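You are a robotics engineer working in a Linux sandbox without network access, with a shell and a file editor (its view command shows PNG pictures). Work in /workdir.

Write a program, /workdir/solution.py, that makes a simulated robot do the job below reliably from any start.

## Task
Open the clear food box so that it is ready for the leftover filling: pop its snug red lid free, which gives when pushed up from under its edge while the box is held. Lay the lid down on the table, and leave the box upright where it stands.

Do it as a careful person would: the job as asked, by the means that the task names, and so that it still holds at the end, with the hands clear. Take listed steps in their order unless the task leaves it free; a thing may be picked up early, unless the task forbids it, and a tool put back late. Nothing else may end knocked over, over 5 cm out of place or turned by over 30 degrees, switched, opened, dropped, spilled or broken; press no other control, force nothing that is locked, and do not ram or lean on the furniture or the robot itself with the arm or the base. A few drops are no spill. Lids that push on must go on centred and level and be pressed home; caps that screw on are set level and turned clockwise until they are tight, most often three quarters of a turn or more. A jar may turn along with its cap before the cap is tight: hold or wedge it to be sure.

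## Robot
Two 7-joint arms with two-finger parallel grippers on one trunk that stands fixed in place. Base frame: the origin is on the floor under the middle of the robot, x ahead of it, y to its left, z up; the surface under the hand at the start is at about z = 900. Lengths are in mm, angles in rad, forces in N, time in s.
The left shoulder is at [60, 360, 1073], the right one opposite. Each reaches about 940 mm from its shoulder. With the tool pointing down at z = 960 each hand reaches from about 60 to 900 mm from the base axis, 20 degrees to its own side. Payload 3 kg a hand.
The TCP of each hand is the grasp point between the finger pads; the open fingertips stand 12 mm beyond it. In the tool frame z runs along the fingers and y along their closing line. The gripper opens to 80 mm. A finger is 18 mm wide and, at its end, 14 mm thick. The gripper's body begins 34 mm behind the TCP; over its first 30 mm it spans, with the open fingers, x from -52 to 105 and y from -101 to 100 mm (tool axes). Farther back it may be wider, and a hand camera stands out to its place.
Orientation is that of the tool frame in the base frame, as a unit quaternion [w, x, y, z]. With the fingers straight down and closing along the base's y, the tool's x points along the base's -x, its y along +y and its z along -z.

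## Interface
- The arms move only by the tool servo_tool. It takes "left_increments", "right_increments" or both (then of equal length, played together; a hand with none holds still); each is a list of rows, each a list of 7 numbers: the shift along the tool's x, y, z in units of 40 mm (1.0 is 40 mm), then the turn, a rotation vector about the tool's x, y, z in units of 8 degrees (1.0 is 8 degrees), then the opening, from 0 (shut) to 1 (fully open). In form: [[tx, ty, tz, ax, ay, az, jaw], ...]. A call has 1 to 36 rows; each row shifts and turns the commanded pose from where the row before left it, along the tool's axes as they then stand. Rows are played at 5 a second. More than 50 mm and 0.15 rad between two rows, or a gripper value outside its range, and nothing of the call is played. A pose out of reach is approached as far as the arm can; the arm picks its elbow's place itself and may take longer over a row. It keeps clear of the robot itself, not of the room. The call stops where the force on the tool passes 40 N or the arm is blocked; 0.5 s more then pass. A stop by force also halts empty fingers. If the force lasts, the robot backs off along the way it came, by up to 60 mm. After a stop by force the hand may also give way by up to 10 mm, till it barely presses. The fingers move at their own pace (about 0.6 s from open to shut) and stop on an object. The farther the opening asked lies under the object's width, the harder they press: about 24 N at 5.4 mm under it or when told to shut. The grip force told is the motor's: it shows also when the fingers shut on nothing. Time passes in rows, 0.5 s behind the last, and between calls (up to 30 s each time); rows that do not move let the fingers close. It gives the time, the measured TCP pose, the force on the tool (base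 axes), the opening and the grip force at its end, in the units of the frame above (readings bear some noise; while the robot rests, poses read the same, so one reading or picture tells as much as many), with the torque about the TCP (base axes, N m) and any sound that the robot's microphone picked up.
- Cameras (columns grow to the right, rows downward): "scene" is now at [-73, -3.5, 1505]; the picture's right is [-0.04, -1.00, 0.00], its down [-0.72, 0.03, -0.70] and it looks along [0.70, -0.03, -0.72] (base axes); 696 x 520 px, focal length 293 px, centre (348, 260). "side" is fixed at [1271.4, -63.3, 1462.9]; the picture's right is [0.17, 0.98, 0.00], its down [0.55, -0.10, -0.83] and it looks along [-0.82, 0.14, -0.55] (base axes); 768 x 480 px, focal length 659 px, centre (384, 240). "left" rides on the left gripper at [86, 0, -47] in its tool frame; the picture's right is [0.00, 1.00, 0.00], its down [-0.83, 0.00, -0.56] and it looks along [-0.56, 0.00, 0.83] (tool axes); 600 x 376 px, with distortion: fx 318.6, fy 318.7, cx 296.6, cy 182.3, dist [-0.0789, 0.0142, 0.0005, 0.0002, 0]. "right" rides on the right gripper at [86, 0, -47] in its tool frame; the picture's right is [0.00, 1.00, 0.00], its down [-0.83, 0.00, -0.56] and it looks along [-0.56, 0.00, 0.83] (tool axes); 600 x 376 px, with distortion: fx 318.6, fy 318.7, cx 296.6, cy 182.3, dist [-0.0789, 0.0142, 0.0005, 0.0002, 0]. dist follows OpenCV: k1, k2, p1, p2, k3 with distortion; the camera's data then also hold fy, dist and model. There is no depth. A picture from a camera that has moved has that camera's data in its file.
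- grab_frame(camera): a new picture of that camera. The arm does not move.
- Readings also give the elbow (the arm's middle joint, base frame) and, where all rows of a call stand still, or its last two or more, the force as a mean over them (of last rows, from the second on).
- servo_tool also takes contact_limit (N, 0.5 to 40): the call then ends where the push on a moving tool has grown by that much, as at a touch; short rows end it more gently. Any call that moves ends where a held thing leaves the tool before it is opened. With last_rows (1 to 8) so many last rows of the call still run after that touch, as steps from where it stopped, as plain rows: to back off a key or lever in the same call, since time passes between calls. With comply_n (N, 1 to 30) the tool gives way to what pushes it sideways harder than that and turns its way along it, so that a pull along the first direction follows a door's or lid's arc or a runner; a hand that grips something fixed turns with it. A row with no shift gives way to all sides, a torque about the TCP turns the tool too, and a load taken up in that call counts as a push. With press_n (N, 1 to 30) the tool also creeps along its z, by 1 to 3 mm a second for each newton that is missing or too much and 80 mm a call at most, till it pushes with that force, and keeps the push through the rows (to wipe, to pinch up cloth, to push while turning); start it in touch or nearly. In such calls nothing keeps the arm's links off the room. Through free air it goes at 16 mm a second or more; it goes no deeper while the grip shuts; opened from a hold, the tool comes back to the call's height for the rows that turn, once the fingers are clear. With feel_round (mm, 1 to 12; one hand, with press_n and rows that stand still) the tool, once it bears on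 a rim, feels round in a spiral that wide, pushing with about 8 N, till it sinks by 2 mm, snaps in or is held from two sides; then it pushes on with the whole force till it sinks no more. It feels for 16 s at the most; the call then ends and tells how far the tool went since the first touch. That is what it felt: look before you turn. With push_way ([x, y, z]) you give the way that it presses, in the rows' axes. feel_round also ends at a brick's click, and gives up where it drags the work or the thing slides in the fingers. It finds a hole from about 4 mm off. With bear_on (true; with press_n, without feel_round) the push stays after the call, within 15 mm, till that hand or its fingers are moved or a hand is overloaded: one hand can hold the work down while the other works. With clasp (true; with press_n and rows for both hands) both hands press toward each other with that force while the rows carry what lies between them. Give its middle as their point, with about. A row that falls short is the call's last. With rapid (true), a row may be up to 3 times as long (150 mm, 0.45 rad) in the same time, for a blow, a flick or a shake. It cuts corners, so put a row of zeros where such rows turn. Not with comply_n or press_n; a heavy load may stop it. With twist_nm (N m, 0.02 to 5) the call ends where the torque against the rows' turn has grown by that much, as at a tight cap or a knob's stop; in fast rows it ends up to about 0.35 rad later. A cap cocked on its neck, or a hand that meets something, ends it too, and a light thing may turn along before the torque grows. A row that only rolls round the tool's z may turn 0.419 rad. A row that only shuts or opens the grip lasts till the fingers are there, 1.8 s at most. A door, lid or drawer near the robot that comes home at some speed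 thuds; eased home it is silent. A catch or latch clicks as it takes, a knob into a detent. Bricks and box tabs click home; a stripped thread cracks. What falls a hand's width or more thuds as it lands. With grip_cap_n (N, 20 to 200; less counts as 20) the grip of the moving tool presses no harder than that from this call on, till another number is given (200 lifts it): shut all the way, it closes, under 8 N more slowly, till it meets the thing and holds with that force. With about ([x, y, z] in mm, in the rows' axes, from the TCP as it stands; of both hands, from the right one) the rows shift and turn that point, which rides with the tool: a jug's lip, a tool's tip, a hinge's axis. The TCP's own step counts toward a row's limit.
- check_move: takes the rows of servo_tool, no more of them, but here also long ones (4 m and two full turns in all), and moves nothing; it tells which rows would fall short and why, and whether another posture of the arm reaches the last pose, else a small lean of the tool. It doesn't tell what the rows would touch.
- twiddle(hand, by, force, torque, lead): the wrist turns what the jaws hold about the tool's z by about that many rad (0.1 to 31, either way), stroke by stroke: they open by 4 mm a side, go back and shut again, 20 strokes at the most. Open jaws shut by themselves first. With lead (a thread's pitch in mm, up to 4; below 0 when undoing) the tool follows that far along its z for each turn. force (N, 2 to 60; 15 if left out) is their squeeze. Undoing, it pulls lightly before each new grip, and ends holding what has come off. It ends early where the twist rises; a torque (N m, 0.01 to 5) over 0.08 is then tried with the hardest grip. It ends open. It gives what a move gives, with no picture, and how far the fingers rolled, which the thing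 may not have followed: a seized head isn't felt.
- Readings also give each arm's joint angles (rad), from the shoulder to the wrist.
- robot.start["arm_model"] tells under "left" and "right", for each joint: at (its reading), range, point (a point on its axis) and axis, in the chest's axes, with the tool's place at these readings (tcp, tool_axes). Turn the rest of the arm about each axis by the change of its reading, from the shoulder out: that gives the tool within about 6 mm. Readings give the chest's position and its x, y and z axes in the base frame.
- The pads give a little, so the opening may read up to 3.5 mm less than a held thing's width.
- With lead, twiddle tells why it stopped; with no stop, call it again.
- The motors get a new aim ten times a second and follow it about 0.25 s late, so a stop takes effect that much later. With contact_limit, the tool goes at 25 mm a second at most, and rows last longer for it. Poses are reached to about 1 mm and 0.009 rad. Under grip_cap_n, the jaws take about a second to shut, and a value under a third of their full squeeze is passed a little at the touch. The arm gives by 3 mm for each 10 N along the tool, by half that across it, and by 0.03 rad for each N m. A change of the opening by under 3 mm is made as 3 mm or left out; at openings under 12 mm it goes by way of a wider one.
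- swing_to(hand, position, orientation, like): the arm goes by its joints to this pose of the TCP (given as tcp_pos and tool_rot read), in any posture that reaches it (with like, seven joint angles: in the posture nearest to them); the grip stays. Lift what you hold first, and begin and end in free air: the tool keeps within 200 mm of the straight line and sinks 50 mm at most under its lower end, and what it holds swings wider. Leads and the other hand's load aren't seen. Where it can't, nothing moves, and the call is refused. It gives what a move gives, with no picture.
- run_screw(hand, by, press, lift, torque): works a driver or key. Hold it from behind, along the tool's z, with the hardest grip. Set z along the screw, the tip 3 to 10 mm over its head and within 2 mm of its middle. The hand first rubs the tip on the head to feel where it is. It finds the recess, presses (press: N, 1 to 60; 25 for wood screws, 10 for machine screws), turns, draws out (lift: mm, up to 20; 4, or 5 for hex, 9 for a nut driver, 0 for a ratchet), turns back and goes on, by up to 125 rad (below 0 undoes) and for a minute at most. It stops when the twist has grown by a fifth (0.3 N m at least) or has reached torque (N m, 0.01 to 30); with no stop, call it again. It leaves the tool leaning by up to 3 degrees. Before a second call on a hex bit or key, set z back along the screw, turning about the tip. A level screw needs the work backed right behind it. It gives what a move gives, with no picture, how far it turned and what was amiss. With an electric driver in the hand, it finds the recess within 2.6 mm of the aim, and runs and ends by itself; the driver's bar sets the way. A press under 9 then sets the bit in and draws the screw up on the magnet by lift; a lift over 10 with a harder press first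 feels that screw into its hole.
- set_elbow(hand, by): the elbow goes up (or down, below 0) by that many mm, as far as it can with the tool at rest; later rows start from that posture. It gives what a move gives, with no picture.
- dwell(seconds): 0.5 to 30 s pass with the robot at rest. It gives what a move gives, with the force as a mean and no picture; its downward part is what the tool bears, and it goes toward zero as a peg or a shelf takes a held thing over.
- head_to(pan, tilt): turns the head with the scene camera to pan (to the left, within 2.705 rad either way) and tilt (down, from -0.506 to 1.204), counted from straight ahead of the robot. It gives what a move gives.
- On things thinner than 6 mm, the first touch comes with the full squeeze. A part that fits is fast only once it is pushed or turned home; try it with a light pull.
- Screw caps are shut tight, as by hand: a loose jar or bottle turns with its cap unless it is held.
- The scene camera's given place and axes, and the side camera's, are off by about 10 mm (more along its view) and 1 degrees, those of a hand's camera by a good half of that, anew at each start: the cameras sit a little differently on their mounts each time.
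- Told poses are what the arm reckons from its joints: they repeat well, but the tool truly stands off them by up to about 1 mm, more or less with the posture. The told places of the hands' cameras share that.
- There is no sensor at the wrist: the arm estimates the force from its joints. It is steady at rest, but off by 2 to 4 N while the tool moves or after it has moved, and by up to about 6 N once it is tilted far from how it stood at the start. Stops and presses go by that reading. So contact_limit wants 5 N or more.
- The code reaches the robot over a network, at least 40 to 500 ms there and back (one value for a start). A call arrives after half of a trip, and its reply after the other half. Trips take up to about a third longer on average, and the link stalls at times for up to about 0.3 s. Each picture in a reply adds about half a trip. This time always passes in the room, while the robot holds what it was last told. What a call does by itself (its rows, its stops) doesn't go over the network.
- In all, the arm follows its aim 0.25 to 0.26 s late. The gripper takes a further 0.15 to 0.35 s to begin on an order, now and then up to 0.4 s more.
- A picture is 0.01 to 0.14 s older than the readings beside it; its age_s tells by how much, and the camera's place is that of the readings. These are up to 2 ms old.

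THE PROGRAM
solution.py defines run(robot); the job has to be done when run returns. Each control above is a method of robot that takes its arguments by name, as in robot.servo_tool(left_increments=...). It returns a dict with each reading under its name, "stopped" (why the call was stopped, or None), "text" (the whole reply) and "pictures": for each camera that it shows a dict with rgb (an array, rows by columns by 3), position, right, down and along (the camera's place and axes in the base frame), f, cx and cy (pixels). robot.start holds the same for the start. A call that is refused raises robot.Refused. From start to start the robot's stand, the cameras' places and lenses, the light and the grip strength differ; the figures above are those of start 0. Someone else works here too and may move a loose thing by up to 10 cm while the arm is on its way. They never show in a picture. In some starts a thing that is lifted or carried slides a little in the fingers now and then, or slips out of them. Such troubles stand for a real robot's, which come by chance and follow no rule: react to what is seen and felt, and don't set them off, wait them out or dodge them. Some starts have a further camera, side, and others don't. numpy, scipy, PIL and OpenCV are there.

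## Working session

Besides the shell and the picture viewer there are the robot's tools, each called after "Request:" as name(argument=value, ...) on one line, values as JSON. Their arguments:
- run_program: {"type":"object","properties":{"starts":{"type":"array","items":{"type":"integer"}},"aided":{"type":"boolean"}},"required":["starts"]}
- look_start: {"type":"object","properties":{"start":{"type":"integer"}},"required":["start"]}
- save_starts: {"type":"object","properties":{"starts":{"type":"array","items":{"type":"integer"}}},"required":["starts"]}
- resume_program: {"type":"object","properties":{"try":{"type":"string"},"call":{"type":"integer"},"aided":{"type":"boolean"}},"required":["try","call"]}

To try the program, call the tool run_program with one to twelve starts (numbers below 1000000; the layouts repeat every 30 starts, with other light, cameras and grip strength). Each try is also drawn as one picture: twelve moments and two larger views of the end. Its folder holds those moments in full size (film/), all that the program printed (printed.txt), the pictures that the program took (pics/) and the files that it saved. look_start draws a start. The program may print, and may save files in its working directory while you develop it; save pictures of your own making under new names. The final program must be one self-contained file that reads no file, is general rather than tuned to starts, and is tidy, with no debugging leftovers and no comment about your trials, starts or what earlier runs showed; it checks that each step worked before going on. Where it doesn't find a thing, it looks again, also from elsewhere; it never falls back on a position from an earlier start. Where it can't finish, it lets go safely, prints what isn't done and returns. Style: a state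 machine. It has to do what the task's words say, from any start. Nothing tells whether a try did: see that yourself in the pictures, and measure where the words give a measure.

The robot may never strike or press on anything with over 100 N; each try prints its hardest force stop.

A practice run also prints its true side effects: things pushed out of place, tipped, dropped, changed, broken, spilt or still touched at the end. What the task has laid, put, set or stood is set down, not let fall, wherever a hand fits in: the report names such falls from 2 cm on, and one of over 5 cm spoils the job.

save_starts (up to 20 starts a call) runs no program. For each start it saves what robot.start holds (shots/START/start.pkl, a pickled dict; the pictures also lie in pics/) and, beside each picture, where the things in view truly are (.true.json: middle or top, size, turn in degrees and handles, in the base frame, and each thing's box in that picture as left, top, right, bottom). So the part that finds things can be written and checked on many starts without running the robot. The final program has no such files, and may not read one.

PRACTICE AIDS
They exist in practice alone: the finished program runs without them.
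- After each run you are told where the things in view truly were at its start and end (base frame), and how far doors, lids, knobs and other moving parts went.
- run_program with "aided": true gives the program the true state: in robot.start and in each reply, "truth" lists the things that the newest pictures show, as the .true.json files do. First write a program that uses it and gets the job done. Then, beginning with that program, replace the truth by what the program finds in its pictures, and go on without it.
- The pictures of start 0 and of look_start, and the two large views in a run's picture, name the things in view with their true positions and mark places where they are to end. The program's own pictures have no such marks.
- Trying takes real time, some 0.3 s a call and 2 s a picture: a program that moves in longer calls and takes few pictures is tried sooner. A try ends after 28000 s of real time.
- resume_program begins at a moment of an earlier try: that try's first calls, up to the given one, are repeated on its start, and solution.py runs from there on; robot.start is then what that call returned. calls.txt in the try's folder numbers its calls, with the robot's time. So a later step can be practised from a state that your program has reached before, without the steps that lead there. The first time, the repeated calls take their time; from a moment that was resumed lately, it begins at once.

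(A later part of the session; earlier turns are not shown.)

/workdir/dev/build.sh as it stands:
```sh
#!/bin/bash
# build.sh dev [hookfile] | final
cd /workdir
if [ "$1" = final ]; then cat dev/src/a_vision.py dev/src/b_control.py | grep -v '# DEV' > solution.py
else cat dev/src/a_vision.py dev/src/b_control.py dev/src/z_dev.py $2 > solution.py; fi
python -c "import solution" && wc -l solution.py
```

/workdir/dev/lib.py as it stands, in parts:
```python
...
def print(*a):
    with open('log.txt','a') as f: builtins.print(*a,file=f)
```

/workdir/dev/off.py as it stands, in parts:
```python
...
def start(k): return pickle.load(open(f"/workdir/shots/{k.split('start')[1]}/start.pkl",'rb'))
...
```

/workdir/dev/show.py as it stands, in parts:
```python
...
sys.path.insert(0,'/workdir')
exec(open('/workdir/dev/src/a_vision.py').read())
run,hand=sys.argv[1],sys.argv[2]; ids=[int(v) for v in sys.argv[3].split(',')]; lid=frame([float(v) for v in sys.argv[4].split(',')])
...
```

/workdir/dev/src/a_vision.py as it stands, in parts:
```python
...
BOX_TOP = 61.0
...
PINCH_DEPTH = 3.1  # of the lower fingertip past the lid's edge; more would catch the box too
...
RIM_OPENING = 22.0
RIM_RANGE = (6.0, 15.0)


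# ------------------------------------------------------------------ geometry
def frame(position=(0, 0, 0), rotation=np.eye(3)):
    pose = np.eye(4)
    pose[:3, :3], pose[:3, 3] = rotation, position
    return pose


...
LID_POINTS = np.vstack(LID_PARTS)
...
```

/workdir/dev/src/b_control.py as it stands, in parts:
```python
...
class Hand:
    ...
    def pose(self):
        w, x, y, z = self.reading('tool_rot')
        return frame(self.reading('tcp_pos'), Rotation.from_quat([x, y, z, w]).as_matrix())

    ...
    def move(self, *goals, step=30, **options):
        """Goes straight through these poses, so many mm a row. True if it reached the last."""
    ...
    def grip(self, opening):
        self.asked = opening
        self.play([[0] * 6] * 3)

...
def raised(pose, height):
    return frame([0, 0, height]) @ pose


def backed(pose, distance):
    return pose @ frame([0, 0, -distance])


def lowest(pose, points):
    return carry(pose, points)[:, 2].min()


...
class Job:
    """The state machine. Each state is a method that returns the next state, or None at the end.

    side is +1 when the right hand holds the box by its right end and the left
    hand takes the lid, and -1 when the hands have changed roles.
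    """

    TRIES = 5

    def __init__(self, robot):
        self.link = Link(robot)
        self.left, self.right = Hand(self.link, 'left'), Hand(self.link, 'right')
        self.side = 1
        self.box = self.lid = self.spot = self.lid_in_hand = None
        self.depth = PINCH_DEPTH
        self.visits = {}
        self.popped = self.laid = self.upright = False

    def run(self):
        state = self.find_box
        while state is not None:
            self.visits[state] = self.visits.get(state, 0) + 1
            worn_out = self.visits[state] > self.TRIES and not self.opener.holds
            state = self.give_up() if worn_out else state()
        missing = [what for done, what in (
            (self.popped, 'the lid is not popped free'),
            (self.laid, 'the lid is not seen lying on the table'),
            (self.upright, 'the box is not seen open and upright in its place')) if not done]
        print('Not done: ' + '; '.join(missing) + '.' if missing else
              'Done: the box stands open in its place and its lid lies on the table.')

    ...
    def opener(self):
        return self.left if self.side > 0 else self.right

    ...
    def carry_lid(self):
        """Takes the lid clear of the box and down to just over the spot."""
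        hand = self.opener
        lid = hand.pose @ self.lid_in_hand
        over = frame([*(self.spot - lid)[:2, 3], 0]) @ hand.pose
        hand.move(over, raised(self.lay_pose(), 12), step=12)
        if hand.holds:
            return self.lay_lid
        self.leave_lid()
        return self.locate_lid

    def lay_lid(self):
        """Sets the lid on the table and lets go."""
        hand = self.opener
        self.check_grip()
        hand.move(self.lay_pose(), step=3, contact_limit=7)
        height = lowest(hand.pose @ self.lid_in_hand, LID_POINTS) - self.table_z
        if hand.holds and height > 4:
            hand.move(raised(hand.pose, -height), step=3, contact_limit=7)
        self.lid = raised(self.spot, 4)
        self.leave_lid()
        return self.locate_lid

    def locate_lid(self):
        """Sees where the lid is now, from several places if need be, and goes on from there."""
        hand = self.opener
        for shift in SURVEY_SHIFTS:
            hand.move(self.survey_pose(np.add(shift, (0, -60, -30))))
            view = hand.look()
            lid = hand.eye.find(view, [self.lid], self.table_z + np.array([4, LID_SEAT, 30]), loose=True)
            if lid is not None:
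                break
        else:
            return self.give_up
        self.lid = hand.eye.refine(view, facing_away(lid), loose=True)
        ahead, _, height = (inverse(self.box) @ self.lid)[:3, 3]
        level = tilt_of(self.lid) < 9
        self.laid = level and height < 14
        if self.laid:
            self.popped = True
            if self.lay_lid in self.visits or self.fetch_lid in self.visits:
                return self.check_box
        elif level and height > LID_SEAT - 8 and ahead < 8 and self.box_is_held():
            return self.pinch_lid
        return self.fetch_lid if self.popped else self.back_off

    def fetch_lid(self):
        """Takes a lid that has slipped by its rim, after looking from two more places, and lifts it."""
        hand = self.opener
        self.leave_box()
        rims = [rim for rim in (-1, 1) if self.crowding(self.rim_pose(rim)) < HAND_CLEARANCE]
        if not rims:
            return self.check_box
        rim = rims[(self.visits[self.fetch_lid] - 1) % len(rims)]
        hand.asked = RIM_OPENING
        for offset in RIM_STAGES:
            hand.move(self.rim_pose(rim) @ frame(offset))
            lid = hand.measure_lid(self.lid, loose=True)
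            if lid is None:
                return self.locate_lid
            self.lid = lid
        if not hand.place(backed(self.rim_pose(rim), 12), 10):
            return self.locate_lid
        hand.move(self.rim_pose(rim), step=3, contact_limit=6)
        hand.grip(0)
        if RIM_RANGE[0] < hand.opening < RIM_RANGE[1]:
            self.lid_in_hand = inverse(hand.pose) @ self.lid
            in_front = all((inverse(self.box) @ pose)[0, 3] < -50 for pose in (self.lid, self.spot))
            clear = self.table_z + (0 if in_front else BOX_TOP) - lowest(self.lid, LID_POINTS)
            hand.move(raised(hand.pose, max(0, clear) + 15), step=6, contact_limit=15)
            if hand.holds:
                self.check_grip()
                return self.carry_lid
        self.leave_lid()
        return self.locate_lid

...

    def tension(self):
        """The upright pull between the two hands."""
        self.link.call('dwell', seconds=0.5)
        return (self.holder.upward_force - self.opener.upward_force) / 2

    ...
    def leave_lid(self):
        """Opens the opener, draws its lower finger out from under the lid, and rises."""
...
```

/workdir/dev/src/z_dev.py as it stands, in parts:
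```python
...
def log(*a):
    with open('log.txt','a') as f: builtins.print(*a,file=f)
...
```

View /tmp/m406.png

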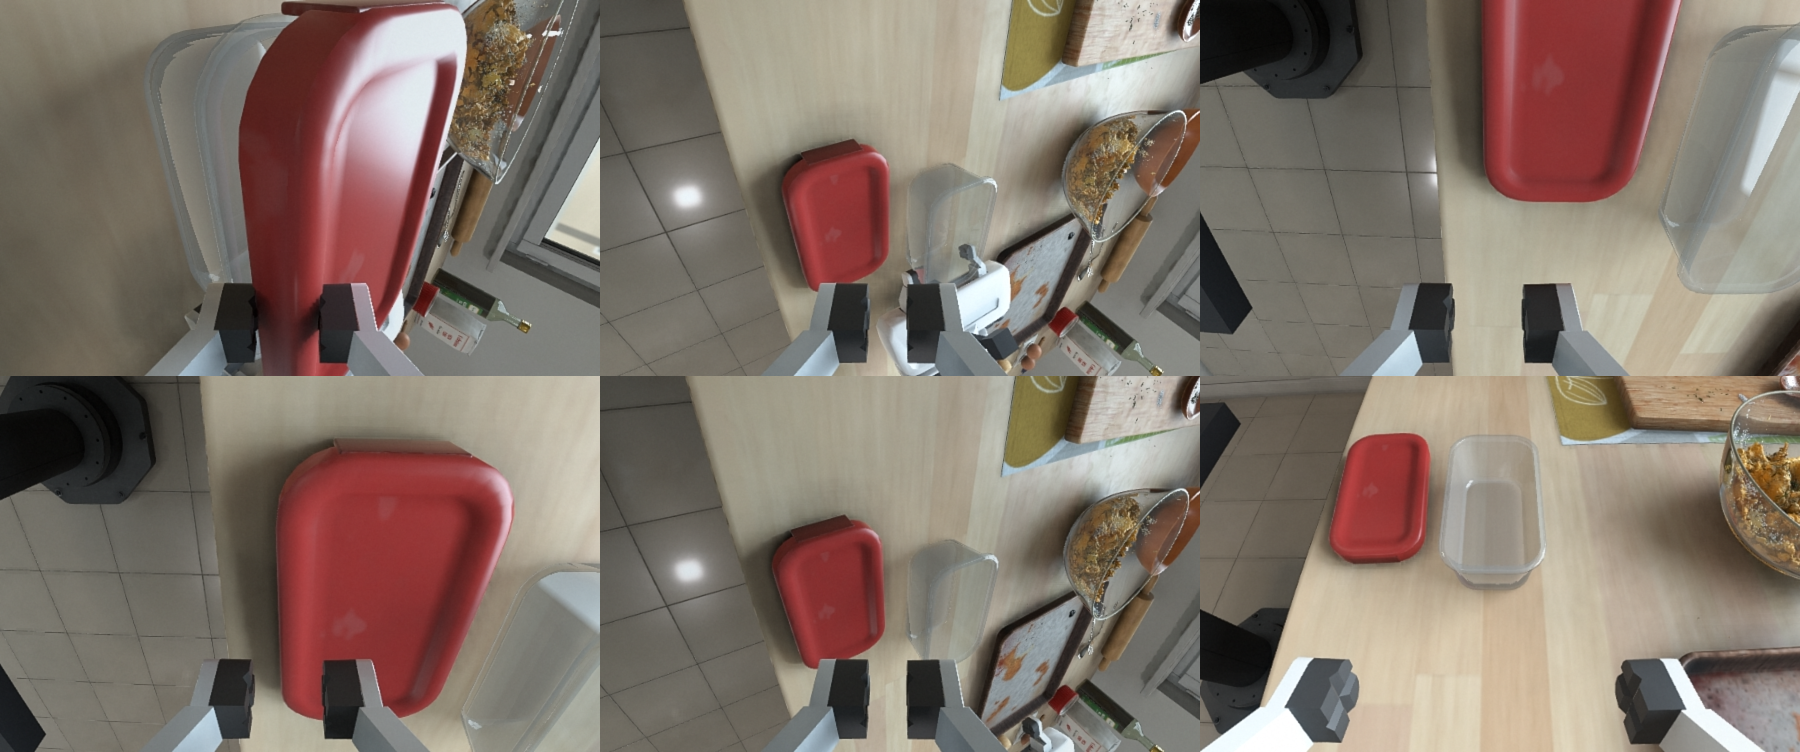

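```bash
cd /workdir && cp solution.py dev/final_v2.py && cat > solution.py <<'E'
def run(robot):
    s = robot.start
    print(s['text'][:900])
    for t in s.get('truth', []) or []:
        if 'lid' in str(t)[:60]: print(t)
E
```

```text
(no output)
```

Request:
resume_program(try="runs/024_start406", call=43, aided=true)

```text
start 406: the program ran to its end; ended at 52 s after 0 calls; force stops 0; side effects: food box is still touched; picture: runs/025_start406/film.png
truly, at the start (base frame, mm): food box middle [830.0, 0.0, 930.0], turned -90.0 degrees; lid middle [830.0, 0.0, 959.0], turned -90.0 degrees
truly, at the end (base frame, mm): food box middle [829.0, 0.0, 930.0], turned -90.0 degrees; lid middle [712.0, 42.0, 913.0], turned -89.0 degrees; right table drawer middle [879.0, -300.0, 778.0], slid to 0.0 (shut 0.0, open 360.0); pumpkin filling middle [1148.0, 1.0, 932.0]; glass mixing bowl middle [1152.0, 2.0, 951.0], turned -90.0 degrees; left table drawer middle [879.0, 300.0, 778.0], slid to 0.0 (shut 0.0, open 360.0); stained baking tray middle [1139.0, -360.0, 912.0], turned -89.0 degrees
truly, parts that move: right table drawer slides from 0 (shut) to 360 (open) mm: 0 at the start, 0 to 0 on the way, 0 at the end; left table drawer slides from 0 (shut) to 360 (open) mm: 0 at the start, 0 to 0 on the way, 0 at the end
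time: 52.1
left_tcp_pos: [670.4, 44.4, 951.2]
left_tool_rot: [0.206, 0.674, 0.674, 0.223]
left_wrist_force: [1.5, 0.4, 0.1]
left_ft_torque: [-0.25, 0.14, -0.1]
left_opening: 0.0
left_grip_force: 26.3
left_joint angles: [0.963, 0.459, -0.522, 2.021, -0.506, 0.215, -0.555]
left_elbow: [209.9, 216.0, 1325.0]
right_tcp_pos: [829.0, -64.0, 933.4]
right_tool_rot: [-0.377, 0.6, 0.599, 0.372]
right_wrist_force: [0.2, 4.4, -0.8]
right_ft_torque: [-0.02, -0.01, 0.26]
right_opening: 77.6
right_grip_force: 34.0
right_joint angles: [0.0, 1.105, 0.351, 0.969, 0.915, 1.114, 1.271]
right_elbow: [377.1, -332.0, 1146.0]
left joints allow a turn about the tool's z of: [3.491, -3.665]
chest position: [0.1, 0.1, 1073.1]
chest axes: [[1.0, 0.0, 0.0], [0.0, 1.0, 0.0], [0.0, 0.0, 1.0]]
head pan, tilt: [-0.15, 0.527]
stopped in row 15 (left hand): the held thing left the tool; the commanded pose is now the measu
{'name': 'lid', 'centre': [712.0, 42.0, 913.0], 'size': [170.0, 98.0, 17.0], 'yaw': -89.0, 'tilt': 3, 'foot_top_z': [900.0, 927.0]}
```

Request:
resume_program(try="runs/024_start406", call=61, aided=true)

```text
start 406: the program ran to its end; ended at 75 s after 0 calls; force stops 0; side effects: food box/cap on the floor; food box/cap was dropped, not set down; picture: runs/026_start406/film.png
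truly, at the start (base frame, mm): food box middle [830.0, 0.0, 930.0], turned -90.0 degrees; lid middle [830.0, 0.0, 959.0], turned -90.0 degrees
truly, at the end (base frame, mm): food box middle [829.0, 0.0, 930.0], turned -90.0 degrees; right table drawer middle [879.0, -300.0, 778.0], slid to 0.0 (shut 0.0, open 360.0); glass mixing bowl middle [1152.0, 2.0, 951.0], turned -90.0 degrees; pumpkin filling middle [1148.0, 1.0, 932.0]; left table drawer middle [879.0, 300.0, 778.0], slid to 0.0 (shut 0.0, open 360.0); stained baking tray middle [1139.0, -360.0, 912.0], turned -89.0 degrees; burnt pumpkin scrap middle [1232.0, -226.0, 904.0], turned -90.0 degrees
truly, parts that move: right table drawer slides from 0 (shut) to 360 (open) mm: 0 at the start, 0 to 0 on the way, 0 at the end; left table drawer slides from 0 (shut) to 360 (open) mm: 0 at the start, 0 to 0 on the way, 0 at the end
time: 75.0
left_tcp_pos: [667.3, 38.6, 927.9]
left_tool_rot: [-0.021, 0.699, 0.714, 0.021]
left_wrist_force: [-0.1, 0.1, -0.3]
left_mean force: [-0.07, 0.15, -0.26]
left_ft_torque: [-0.19, 0.03, 0.17]
left_opening: 0.0
left_grip_force: 26.1
left_joint angles: [0.808, 0.621, -0.377, 1.593, 0.194, 1.0, -1.164]
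left_elbow: [251.9, 202.8, 1285.0]
right_tcp_pos: [829.9, -117.8, 1062.3]
right_tool_rot: [-0.378, 0.6, 0.599, 0.373]
right_wrist_force: [0.2, 2.2, -0.5]
right_mean force: [0.19, 2.19, -0.54]
right_ft_torque: [-0.01, -0.09, 0.22]
right_opening: 80.1
right_grip_force: 0.0
right_joint angles: [-0.089, 0.909, 0.347, 1.004, 0.895, 1.257, 1.388]
right_elbow: [358.0, -358.1, 1205.8]
left joints allow a turn about the tool's z of: [2.793, -3.491]
chest position: [0.1, 0.1, 1073.1]
chest axes: [[1.0, 0.0, 0.0], [0.0, 1.0, 0.0], [0.0, 0.0, 1.0]]
head pan, tilt: [-0.15, 0.527]
```

Request:
resume_program(try="runs/024_start406", call=62, aided=true)

```text
start 406: the program ran to its end; ended at 77 s after 0 calls; force stops 0; side effects: food box/cap on the floor; food box/cap was dropped, not set down; picture: runs/027_start406/film.png
truly, at the start (base frame, mm): food box middle [830.0, 0.0, 930.0], turned -90.0 degrees; lid middle [830.0, 0.0, 959.0], turned -90.0 degrees
truly, at the end (base frame, mm): food box middle [829.0, 0.0, 930.0], turned -90.0 degrees; right table drawer middle [879.0, -300.0, 778.0], slid to 0.0 (shut 0.0, open 360.0); glass mixing bowl middle [1152.0, 2.0, 951.0], turned -90.0 degrees; pumpkin filling middle [1148.0, 1.0, 932.0]; left table drawer middle [879.0, 300.0, 778.0], slid to 0.0 (shut 0.0, open 360.0); stained baking tray middle [1139.0, -360.0, 912.0], turned -89.0 degrees
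truly, parts that move: right table drawer slides from 0 (shut) to 360 (open) mm: 0 at the start, 0 to 0 on the way, 0 at the end; left table drawer slides from 0 (shut) to 360 (open) mm: 0 at the start, 0 to 0 on the way, 0 at the end
time: 76.5
left_tcp_pos: [667.8, 38.7, 954.0]
left_tool_rot: [-0.021, 0.699, 0.714, 0.021]
left_wrist_force: [0.0, 0.4, -0.9]
left_ft_torque: [-0.13, -0.03, -0.2]
left_opening: 0.0
left_grip_force: 25.8
left_joint angles: [0.806, 0.588, -0.379, 1.574, 0.178, 1.049, -1.157]
left_elbow: [246.9, 208.0, 1293.0]
right_tcp_pos: [829.8, -117.9, 1062.3]
right_tool_rot: [-0.377, 0.6, 0.599, 0.373]
right_wrist_force: [-0.1, 2.7, -1.1]
right_ft_torque: [0.03, -0.14, 0.19]
right_opening: 80.1
right_grip_force: 0.0
right_joint angles: [-0.089, 0.909, 0.347, 1.004, 0.895, 1.257, 1.388]
right_elbow: [358.1, -358.0, 1206.0]
left joints allow a turn about the tool's z of: [2.618, -3.491]
chest position: [0.1, 0.1, 1073.1]
chest axes: [[1.0, 0.0, 0.0], [0.0, 1.0, 0.0], [0.0, 0.0, 1.0]]
head pan, tilt: [-0.15, 0.527]
```

View /workdir/runs/026_start406/film.png

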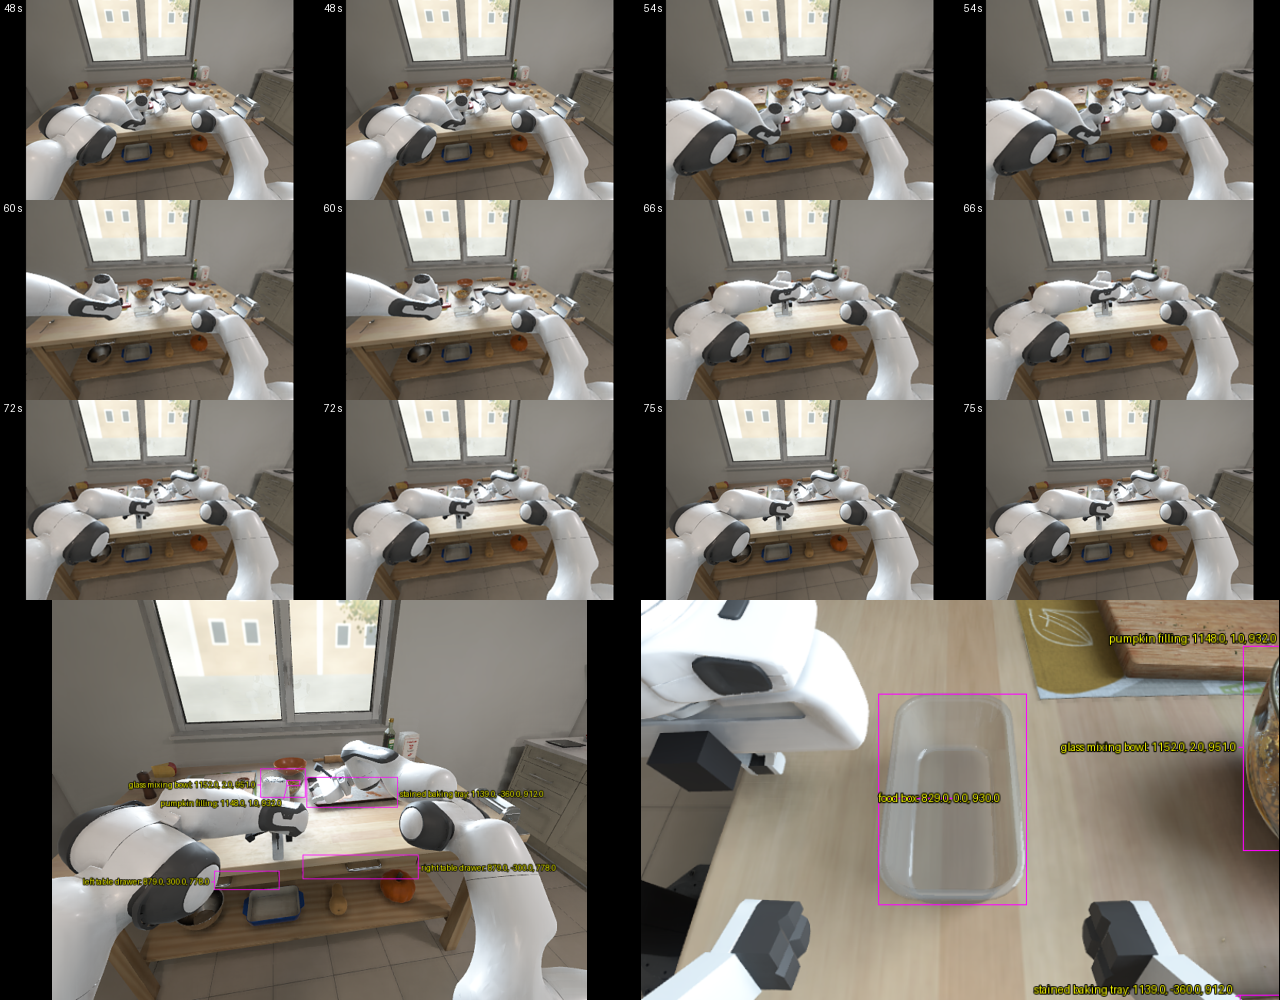

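```bash
cd /workdir && cp dev/final_v2.py solution.py; for r in 025 026 027; do ls runs/${r}_start406 runs/${r}_start406/film runs/${r}_start406/pics | tr '\n' ' '; echo; tail -22 runs/${r}_start406/calls.txt | tr '\n' ';'; echo; done
```

```text
runs/025_start406: calls.txt film film.png printed.txt solution.py  runs/025_start406/film: 00_0s.png 01_7s.png 02_12s.png 03_18s.png 04_23s.png 05_29s.png 06_29s.png 07_35s.png 08_40s.png 09_46s.png 10_52s.png 11_52s.png 
22 25.6 s swing_to;23 26.6 s dwell;24 26.7 s grab_frame;25 29.4 s servo_tool;26 30.5 s dwell;27 30.6 s grab_frame;28 32.2 s servo_tool;29 33.3 s dwell;30 33.3 s grab_frame;31 34.7 s servo_tool;32 35.8 s dwell;33 35.9 s grab_frame;34 38.0 s servo_tool;35 39.8 s servo_tool;36 40.9 s dwell;37 43.1 s servo_tool;38 44.3 s dwell;39 45.9 s servo_tool;40 47.0 s dwell;41 48.1 s dwell;42 48.2 s grab_frame;43 52.1 s servo_tool;
runs/026_start406: calls.txt film film.png printed.txt solution.py  runs/026_start406/film: 00_48s.png 01_48s.png 02_54s.png 03_54s.png 04_60s.png 05_60s.png 06_66s.png 07_66s.png 08_72s.png 09_72s.png 10_75s.png 11_75s.png 
40 47.0 s dwell;41 48.1 s dwell;42 48.2 s grab_frame;43 52.0 s servo_tool;44 53.2 s servo_tool;45 54.4 s servo_tool;46 55.8 s servo_tool;47 57.4 s servo_tool;48 58.4 s dwell;49 58.5 s grab_frame;50 60.1 s servo_tool;51 62.1 s servo_tool;52 63.6 s servo_tool;53 65.6 s servo_tool;54 66.7 s dwell;55 66.8 s grab_frame;56 68.7 s servo_tool;57 69.8 s dwell;58 69.8 s grab_frame;59 71.8 s servo_tool;60 73.4 s servo_tool;61 75.0 s servo_tool;
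runs/027_start406: calls.txt film film.png printed.txt solution.py  runs/027_start406/film: 00_73s.png 01_73s.png 02_73s.png 03_73s.png 04_73s.png 05_73s.png 06_77s.png 07_77s.png 08_77s.png 09_77s.png 10_77s.png 11_77s.png 
41 48.1 s dwell;42 48.2 s grab_frame;43 52.1 s servo_tool;44 53.5 s servo_tool;45 54.7 s servo_tool;46 56.1 s servo_tool;47 57.7 s servo_tool;48 58.7 s dwell;49 58.8 s grab_frame;50 60.4 s servo_tool;51 62.4 s servo_tool;52 64.0 s servo_tool;53 66.0 s servo_tool;54 67.0 s dwell;55 67.1 s grab_frame;56 69.0 s servo_tool;57 70.1 s dwell;58 70.2 s grab_frame;59 72.1 s servo_tool;60 74.0 s servo_tool;61 75.0 s servo_tool;62 76.5 s servo_tool;ls: cannot access 'runs/025_start406/pics': No such file or directory
ls: cannot access 'runs/026_start406/pics': No such file or directory
ls: cannot access 'runs/027_start406/pics': No such file or directory
```

```bash
cd /workdir && python - <<'E'
from PIL import Image
fs=['runs/024_start406/film/06_52s.png','runs/025_start406/film/11_52s.png','runs/026_start406/film/02_54s.png','runs/026_start406/film/04_60s.png']
ims=[Image.open(f) for f in fs]; print(ims[0].size)
w,h=ims[0].size
W=Image.new('RGB',(1600,1200))
for i,im in enumerate(ims):
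    c=im.crop((int(w*.28),int(h*.42),int(w*.58),int(h*.72))).resize((800,600),Image.LANCZOS)
    W.paste(c,((i%2)*800,(i//2)*600))
W.save('/tmp/m406b.png')
E
```

```text
(640, 400)
```

View /tmp/m406b.png

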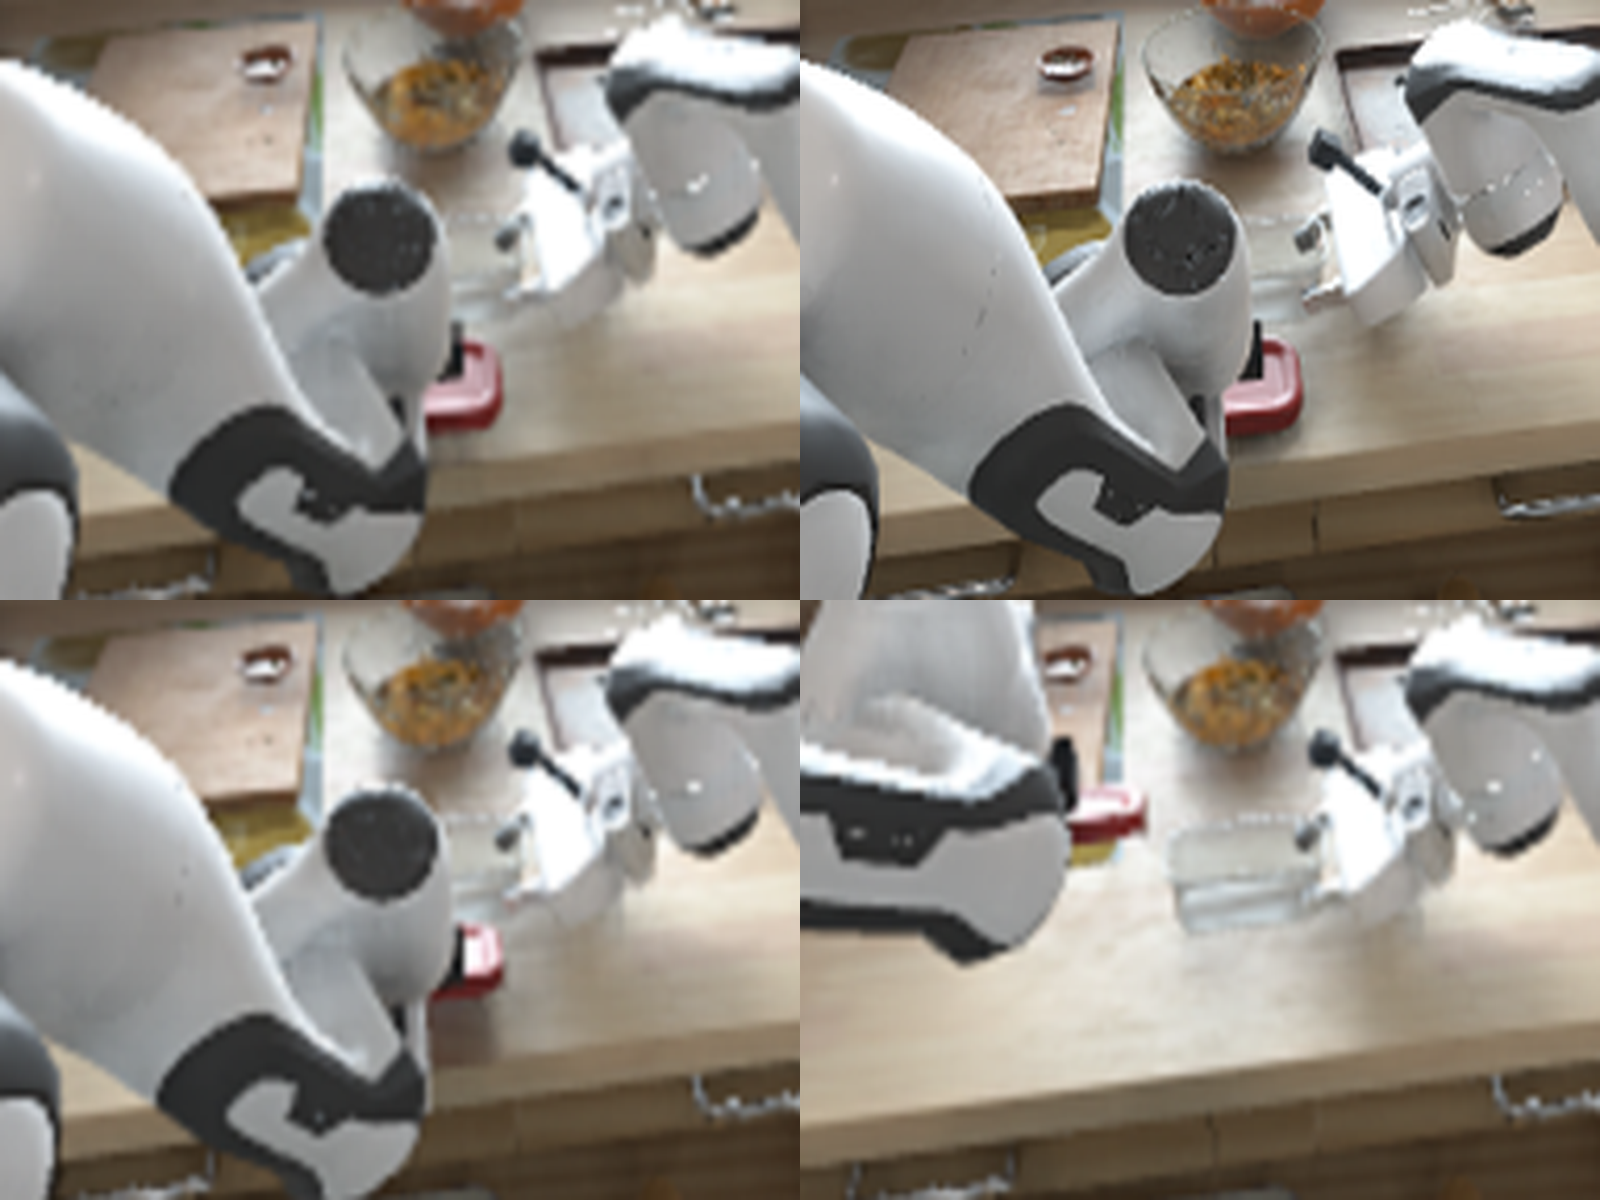

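```bash
cd /workdir && cat dev/hook_drop.py dev/rec.sh && python - <<'E'
p='dev/src/b_control.py'
s=open(p).read()
def rep(a,b):
    global s
    assert s.count(a)==1,(a,s.count(a))
    s=s.replace(a,b)
rep("""    TRIES = 5
""","""    TRIES = 5
    FETCHES = 3
""")
rep("""        self.depth = PINCH_DEPTH
""","""        self.depth = PINCH_DEPTH
        self.fall = np.inf  # the most that the lid may have fallen when it last left the fingers
""")
rep("""            (self.laid, 'the lid is not seen lying on the table'),
""","""            (self.fall < GENTLE_FALL, 'the lid is not set down by hand'),
            (self.laid, 'the lid is not seen lying on the table'),
""")
rep("""        lid = hand.pose @ self.lid_in_hand
        over = frame(""","""        lid = hand.pose @ self.lid_in_hand
        self.fall = lid[2, 3] - self.table_z
        over = frame(""")
rep("""        self.lid = raised(self.spot, 4)
""","""        self.lid, self.fall = raised(self.spot, 4), height
""")
rep("""            if self.lay_lid in self.visits or self.fetch_lid in self.visits:
""","""            if self.fall < GENTLE_FALL or self.visits.get(self.fetch_lid) == self.FETCHES:
""")
rep("""            hand.move(raised(hand.pose, max(0, clear) + 15), step=6, contact_limit=15)
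""","""            lift = max(0, clear) + 15
            self.fall = self.lid[2, 3] + lift - self.table_z
            hand.move(raised(hand.pose, lift), step=6, contact_limit=15)
""")
open(p,'w').write(s)
p='dev/src/a_vision.py'
s=open(p).read()
rep("""RIM_RANGE = (6.0, 15.0)
""","""RIM_RANGE = (6.0, 15.0)
GENTLE_FALL = 40.0
""")
open(p,'w').write(s)
E
grep -n "def lay_lid" -A14 dev/src/b_control.py
```

```text
# forced drop: share of the way from the box to the spot, picked per start
CASES=[0.05,0.1,0.15,0.2,0.25,0.3,0.38,0.45,0.52,0.6,0.75,1.0]
import os,re
_carry=Job.carry_lid; _done=[]
def carry_lid(s):
    if _done: return _carry(s)
    _done.append(1); log('cwd')
    c=int(re.search(r'start(\d+)',os.getcwd()).group(1))
    share=CASES[c%len(CASES)]; log('DROP at',share)
    hand=s.opener; lid=hand.pose@s.lid_in_hand
    hand.move(frame([*(share*(s.spot-lid)[:2,3]),0])@hand.pose,step=12)
    hand.asked=34
    hand.move(backed(hand.pose,12),step=15)
    hand.grip(0)
    s.leave_lid()
    return s.locate_lid
Job.carry_lid=carry_lid
#!/bin/bash
for d in /workdir/runs/$1*/; do
echo "$(basename $d) $(grep DROP $d/log.txt) $(awk '/DROP/{f=1} f&&/STATE loc/{print last; exit} {last=$NF}' $d/log.txt): $(awk '/DROP/{f=1} f&&/STATE/{printf "%s ", substr($2,1,4)} f&&/grip0/{for(i=1;i<=NF;i++) if($i~/^op/) printf "(%s) ",$i} f&&/FAIL/{printf "F "}' $d/log.txt)| $(grep food $d/log.txt | tail -1 | grep -oE '(food|lid)\[\S+' | tr '\n' ' ') $(tail -1 $d/log.txt)"
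done
341:    def lay_lid(self):
342-        """Sets the lid on the table and lets go."""
343-        hand = self.opener
344-        self.check_grip()
345-        hand.move(self.lay_pose(), step=3, contact_limit=7)
346-        height = lowest(hand.pose @ self.lid_in_hand, LID_POINTS) - self.table_z
347-        if hand.holds and height > 4:
348-            hand.move(raised(hand.pose, -height), step=3, contact_limit=7)
349-        self.lid, self.fall = raised(self.spot, 4), height
350-        self.leave_lid()
351-        return self.locate_lid
352-
353-    def locate_lid(self):
354-        """Sees where the lid is now, from several places if need be, and goes on from there."""
355-        hand = self.opener
```

```bash
cd /workdir && python - <<'E'
p='dev/src/b_control.py'
s=open(p).read()
def rep(a,b):
    global s
    assert s.count(a)==1,(a,s.count(a))
    s=s.replace(a,b)
rep("""        self.fall = lid[2, 3] - self.table_z
""","""        self.fall = self.held_height()
""")
rep("""        height = lowest(hand.pose @ self.lid_in_hand, LID_POINTS) - self.table_z
        if hand.holds and height > 4:
            hand.move(raised(hand.pose, -height), step=3, contact_limit=7)
        self.lid, self.fall = raised(self.spot, 4), height
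""","""        if hand.holds and self.held_height() > 4:
            hand.move(raised(hand.pose, -self.held_height()), step=3, contact_limit=7)
        self.lid, self.fall = raised(self.spot, 4), self.held_height()
""")
rep("""            clear = self.table_z + (0 if in_front else BOX_TOP) - lowest(self.lid, LID_POINTS)
            lift = max(0, clear) + 15
            self.fall = self.lid[2, 3] + lift - self.table_z
            hand.move(raised(hand.pose, lift), step=6, contact_limit=15)
""","""            self.fall = max(self.held_height(), 0 if in_front else BOX_TOP) + 15
            hand.move(raised(hand.pose, self.fall - self.held_height()), step=6, contact_limit=15)
""")
rep("""    def tension(self):
""","""    def held_height(self):
        \"\"\"Of the held lid's lowest point over the table.\"\"\"
        return lowest(self.opener.pose @ self.lid_in_hand, LID_POINTS) - self.table_z

    def tension(self):
""")
open(p,'w').write(s)
p='dev/src/a_vision.py'
s=open(p).read()
rep("GENTLE_FALL = 40.0","GENTLE_FALL = 30.0")
open(p,'w').write(s)
E
cat > dev/hook_drop2.py <<'E'
# forced drops in the first two carries; some starts also get a failed first rim grip
import os,re
C=int(re.search(r'start(\d+)',os.getcwd()).group(1)) if 'start' in os.getcwd() else 0
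PLANS=[(0.1,0.8),(0.15,1.0),(0.8,None),(1.0,None),(0.05,0.1),(0.7,1.0)]
PLAN=PLANS[C%6]
_carry=Job.carry_lid; _n=[0]
def carry_lid(s):
    k=_n[0]; _n[0]+=1
    if k>1 or PLAN[k] is None: return _carry(s)
    share=PLAN[k]; log('DROP at',share)
    hand=s.opener; lid=hand.pose@s.lid_in_hand
    s.fall=s.held_height()
    hand.move(frame([*(share*(s.spot-lid)[:2,3]),0])@hand.pose,step=12)
    hand.asked=34 if k==0 else 20
    hand.move(backed(hand.pose,12),step=15)
    hand.grip(0)
    s.leave_lid()
    return s.locate_lid
Job.carry_lid=carry_lid
if PLAN[1] is None:
    _rim=Job.rim_pose
    def rim_pose(s,rim):
        p=_rim(s,rim)
        return backed(p,8) if s.visits.get(s.fetch_lid,0)==1 else p
    Job.rim_pose=rim_pose
E
dev/build.sh dev dev/hook_drop2.py
```

```text
1070 solution.py
```

Request:
run_program(starts=[0,1,2,3,4,5], aided=true)

```text
start 0: the program ran to its end; ended at 126 s after 83 calls; force stops 0; side effects: none; picture: runs/028_start0/film.png
truly, at the start (base frame, mm): food box middle [780.0, 50.0, 930.0], turned -90.0 degrees; lid middle [780.0, 50.0, 959.0], turned -90.0 degrees
truly, at the end (base frame, mm): food box middle [780.0, 51.0, 930.0], turned -90.0 degrees; lid middle [684.0, 78.0, 913.0], turned -86.0 degrees; right table drawer middle [829.0, -250.0, 778.0], slid to 0.0 (shut 0.0, open 360.0); stained baking tray middle [1089.0, -310.0, 912.0], turned -89.0 degrees; glass mixing bowl middle [1103.0, 52.0, 951.0], turned -90.0 degrees; pumpkin filling middle [1098.0, 51.0, 932.0]; left table drawer middle [829.0, 350.0, 778.0], slid to 0.0 (shut 0.0, open 360.0); burnt pumpkin scrap middle [1182.0, -176.0, 904.0], turned -90.0 degrees
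truly, parts that move: right table drawer slides from 0 (shut) to 360 (open) mm: 0 at the start, 0 to 0 on the way, 0 at the end; left table drawer slides from 0 (shut) to 360 (open) mm: 0 at the start, 0 to 0 on the way, 0 at the end
Not done: the lid is not set down by hand.

start 1: the program ran to its end; ended at 81 s after 58 calls; force stops 0; side effects: none; picture: runs/028_start1/film.png
truly, at the start (base frame, mm): food box middle [830.0, 0.0, 930.0], turned -90.0 degrees; lid middle [830.0, 0.0, 959.0], turned -90.0 degrees
truly, at the end (base frame, mm): food box middle [831.0, 0.0, 930.0], turned -90.0 degrees; lid middle [752.0, 3.0, 939.0], turned -92.0 degrees; right table drawer middle [879.0, -300.0, 778.0], slid to 0.0 (shut 0.0, open 360.0); stained baking tray middle [1139.0, -360.0, 912.0], turned -89.0 degrees; glass mixing bowl middle [1152.0, 2.0, 951.0], turned -90.0 degrees; pumpkin filling middle [1148.0, 1.0, 932.0]; left table drawer middle [879.0, 300.0, 778.0], slid to 0.0 (shut 0.0, open 360.0); burnt pumpkin scrap middle [1232.0, -226.0, 904.0], turned -90.0 degrees
truly, parts that move: right table drawer slides from 0 (shut) to 360 (open) mm: 0 at the start, 0 to 0 on the way, 0 at the end; left table drawer slides from 0 (shut) to 360 (open) mm: 0 at the start, 0 to 0 on the way, 0 at the end
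Not done: the lid is not set down by hand; the lid is not seen lying on the table.

start 2: the program ran to its end; ended at 122 s after 95 calls; force stops 0; side effects: none; picture: runs/028_start2/film.png
truly, at the start (base frame, mm): food box middle [780.0, 0.0, 930.0], turned -90.0 degrees; lid middle [780.0, 0.0, 959.0], turned -90.0 degrees
truly, at the end (base frame, mm): food box middle [780.0, 0.0, 930.0], turned -90.0 degrees; lid middle [665.0, 40.0, 913.0], turned -90.0 degrees; right table drawer middle [829.0, -300.0, 778.0], slid to 0.0 (shut 0.0, open 360.0); stained baking tray middle [1089.0, -360.0, 912.0], turned -89.0 degrees; glass mixing bowl middle [1102.0, 2.0, 951.0], turned -90.0 degrees; pumpkin filling middle [1098.0, 1.0, 932.0]; left table drawer middle [829.0, 300.0, 778.0], slid to 0.0 (shut 0.0, open 360.0); burnt pumpkin scrap middle [1182.0, -226.0, 904.0], turned -90.0 degrees
truly, parts that move: right table drawer slides from 0 (shut) to 360 (open) mm: 0 at the start, 0 to 0 on the way, 0 at the end; left table drawer slides from 0 (shut) to 360 (open) mm: 0 at the start, 0 to 0 on the way, 0 at the end
Done: the box stands open in its place and its lid lies on the table.

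start 3: the program ran to its end; ended at 127 s after 96 calls; force stops 0; side effects: none; picture: runs/028_start3/film.png
truly, at the start (base frame, mm): food box middle [780.0, 50.0, 930.0], turned -90.0 degrees; lid middle [780.0, 50.0, 959.0], turned -90.0 degrees
truly, at the end (base frame, mm): food box middle [780.0, 50.0, 930.0], turned -90.0 degrees; lid middle [667.0, 93.0, 913.0], turned -90.0 degrees; right table drawer middle [829.0, -250.0, 778.0], slid to 0.0 (shut 0.0, open 360.0); stained baking tray middle [1089.0, -310.0, 912.0], turned -89.0 degrees; glass mixing bowl middle [1103.0, 52.0, 951.0], turned -90.0 degrees; pumpkin filling middle [1098.0, 51.0, 932.0]; left table drawer middle [829.0, 350.0, 778.0], slid to 0.0 (shut 0.0, open 360.0); burnt pumpkin scrap middle [1182.0, -176.0, 904.0], turned -90.0 degrees
truly, parts that move: right table drawer slides from 0 (shut) to 360 (open) mm: 0 at the start, 0 to 0 on the way, 0 at the end; left table drawer slides from 0 (shut) to 360 (open) mm: 0 at the start, 0 to 0 on the way, 0 at the end
Done: the box stands open in its place and its lid lies on the table.

start 4: the program ran to its end; ended at 127 s after 104 calls; force stops 0; side effects: none; picture: runs/028_start4/film.png
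truly, at the start (base frame, mm): food box middle [830.0, 0.0, 930.0], turned -90.0 degrees; lid middle [830.0, 0.0, 959.0], turned -90.0 degrees
truly, at the end (base frame, mm): food box middle [831.0, 1.0, 930.0], turned -91.0 degrees; lid middle [716.0, 54.0, 913.0], turned -91.0 degrees; right table drawer middle [879.0, -300.0, 778.0], slid to 0.0 (shut 0.0, open 360.0); stained baking tray middle [1139.0, -360.0, 912.0], turned -89.0 degrees; glass mixing bowl middle [1152.0, 2.0, 951.0], turned -90.0 degrees; pumpkin filling middle [1148.0, 1.0, 932.0]; left table drawer middle [879.0, 300.0, 778.0], slid to 0.0 (shut 0.0, open 360.0); burnt pumpkin scrap middle [1232.0, -226.0, 904.0], turned -90.0 degrees
truly, parts that move: right table drawer slides from 0 (shut) to 360 (open) mm: 0 at the start, 0 to 0 on the way, 0 at the end; left table drawer slides from 0 (shut) to 360 (open) mm: 0 at the start, 0 to 0 on the way, 0 at the end
Done: the box stands open in its place and its lid lies on the table.

start 5: the program ran to its end; ended at 99 s after 77 calls; force stops 0; side effects: none; picture: runs/028_start5/film.png
truly, at the start (base frame, mm): food box middle [780.0, 0.0, 930.0], turned -90.0 degrees; lid middle [780.0, 0.0, 959.0], turned -90.0 degrees
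truly, at the end (base frame, mm): food box middle [780.0, 0.0, 930.0], turned -90.0 degrees; lid middle [664.0, 70.0, 913.0], turned -85.0 degrees; right table drawer middle [829.0, -300.0, 778.0], slid to 0.0 (shut 0.0, open 360.0); stained baking tray middle [1089.0, -360.0, 912.0], turned -89.0 degrees; glass mixing bowl middle [1102.0, 2.0, 951.0], turned -90.0 degrees; pumpkin filling middle [1098.0, 1.0, 932.0]; left table drawer middle [829.0, 300.0, 778.0], slid to 0.0 (shut 0.0, open 360.0); burnt pumpkin scrap middle [1182.0, -226.0, 904.0], turned -90.0 degrees
truly, parts that move: right table drawer slides from 0 (shut) to 360 (open) mm: 0 at the start, 0 to 0 on the way, 0 at the end; left table drawer slides from 0 (shut) to 360 (open) mm: 0 at the start, 0 to 0 on the way, 0 at the end
Done: the box stands open in its place and its lid lies on the table.
```

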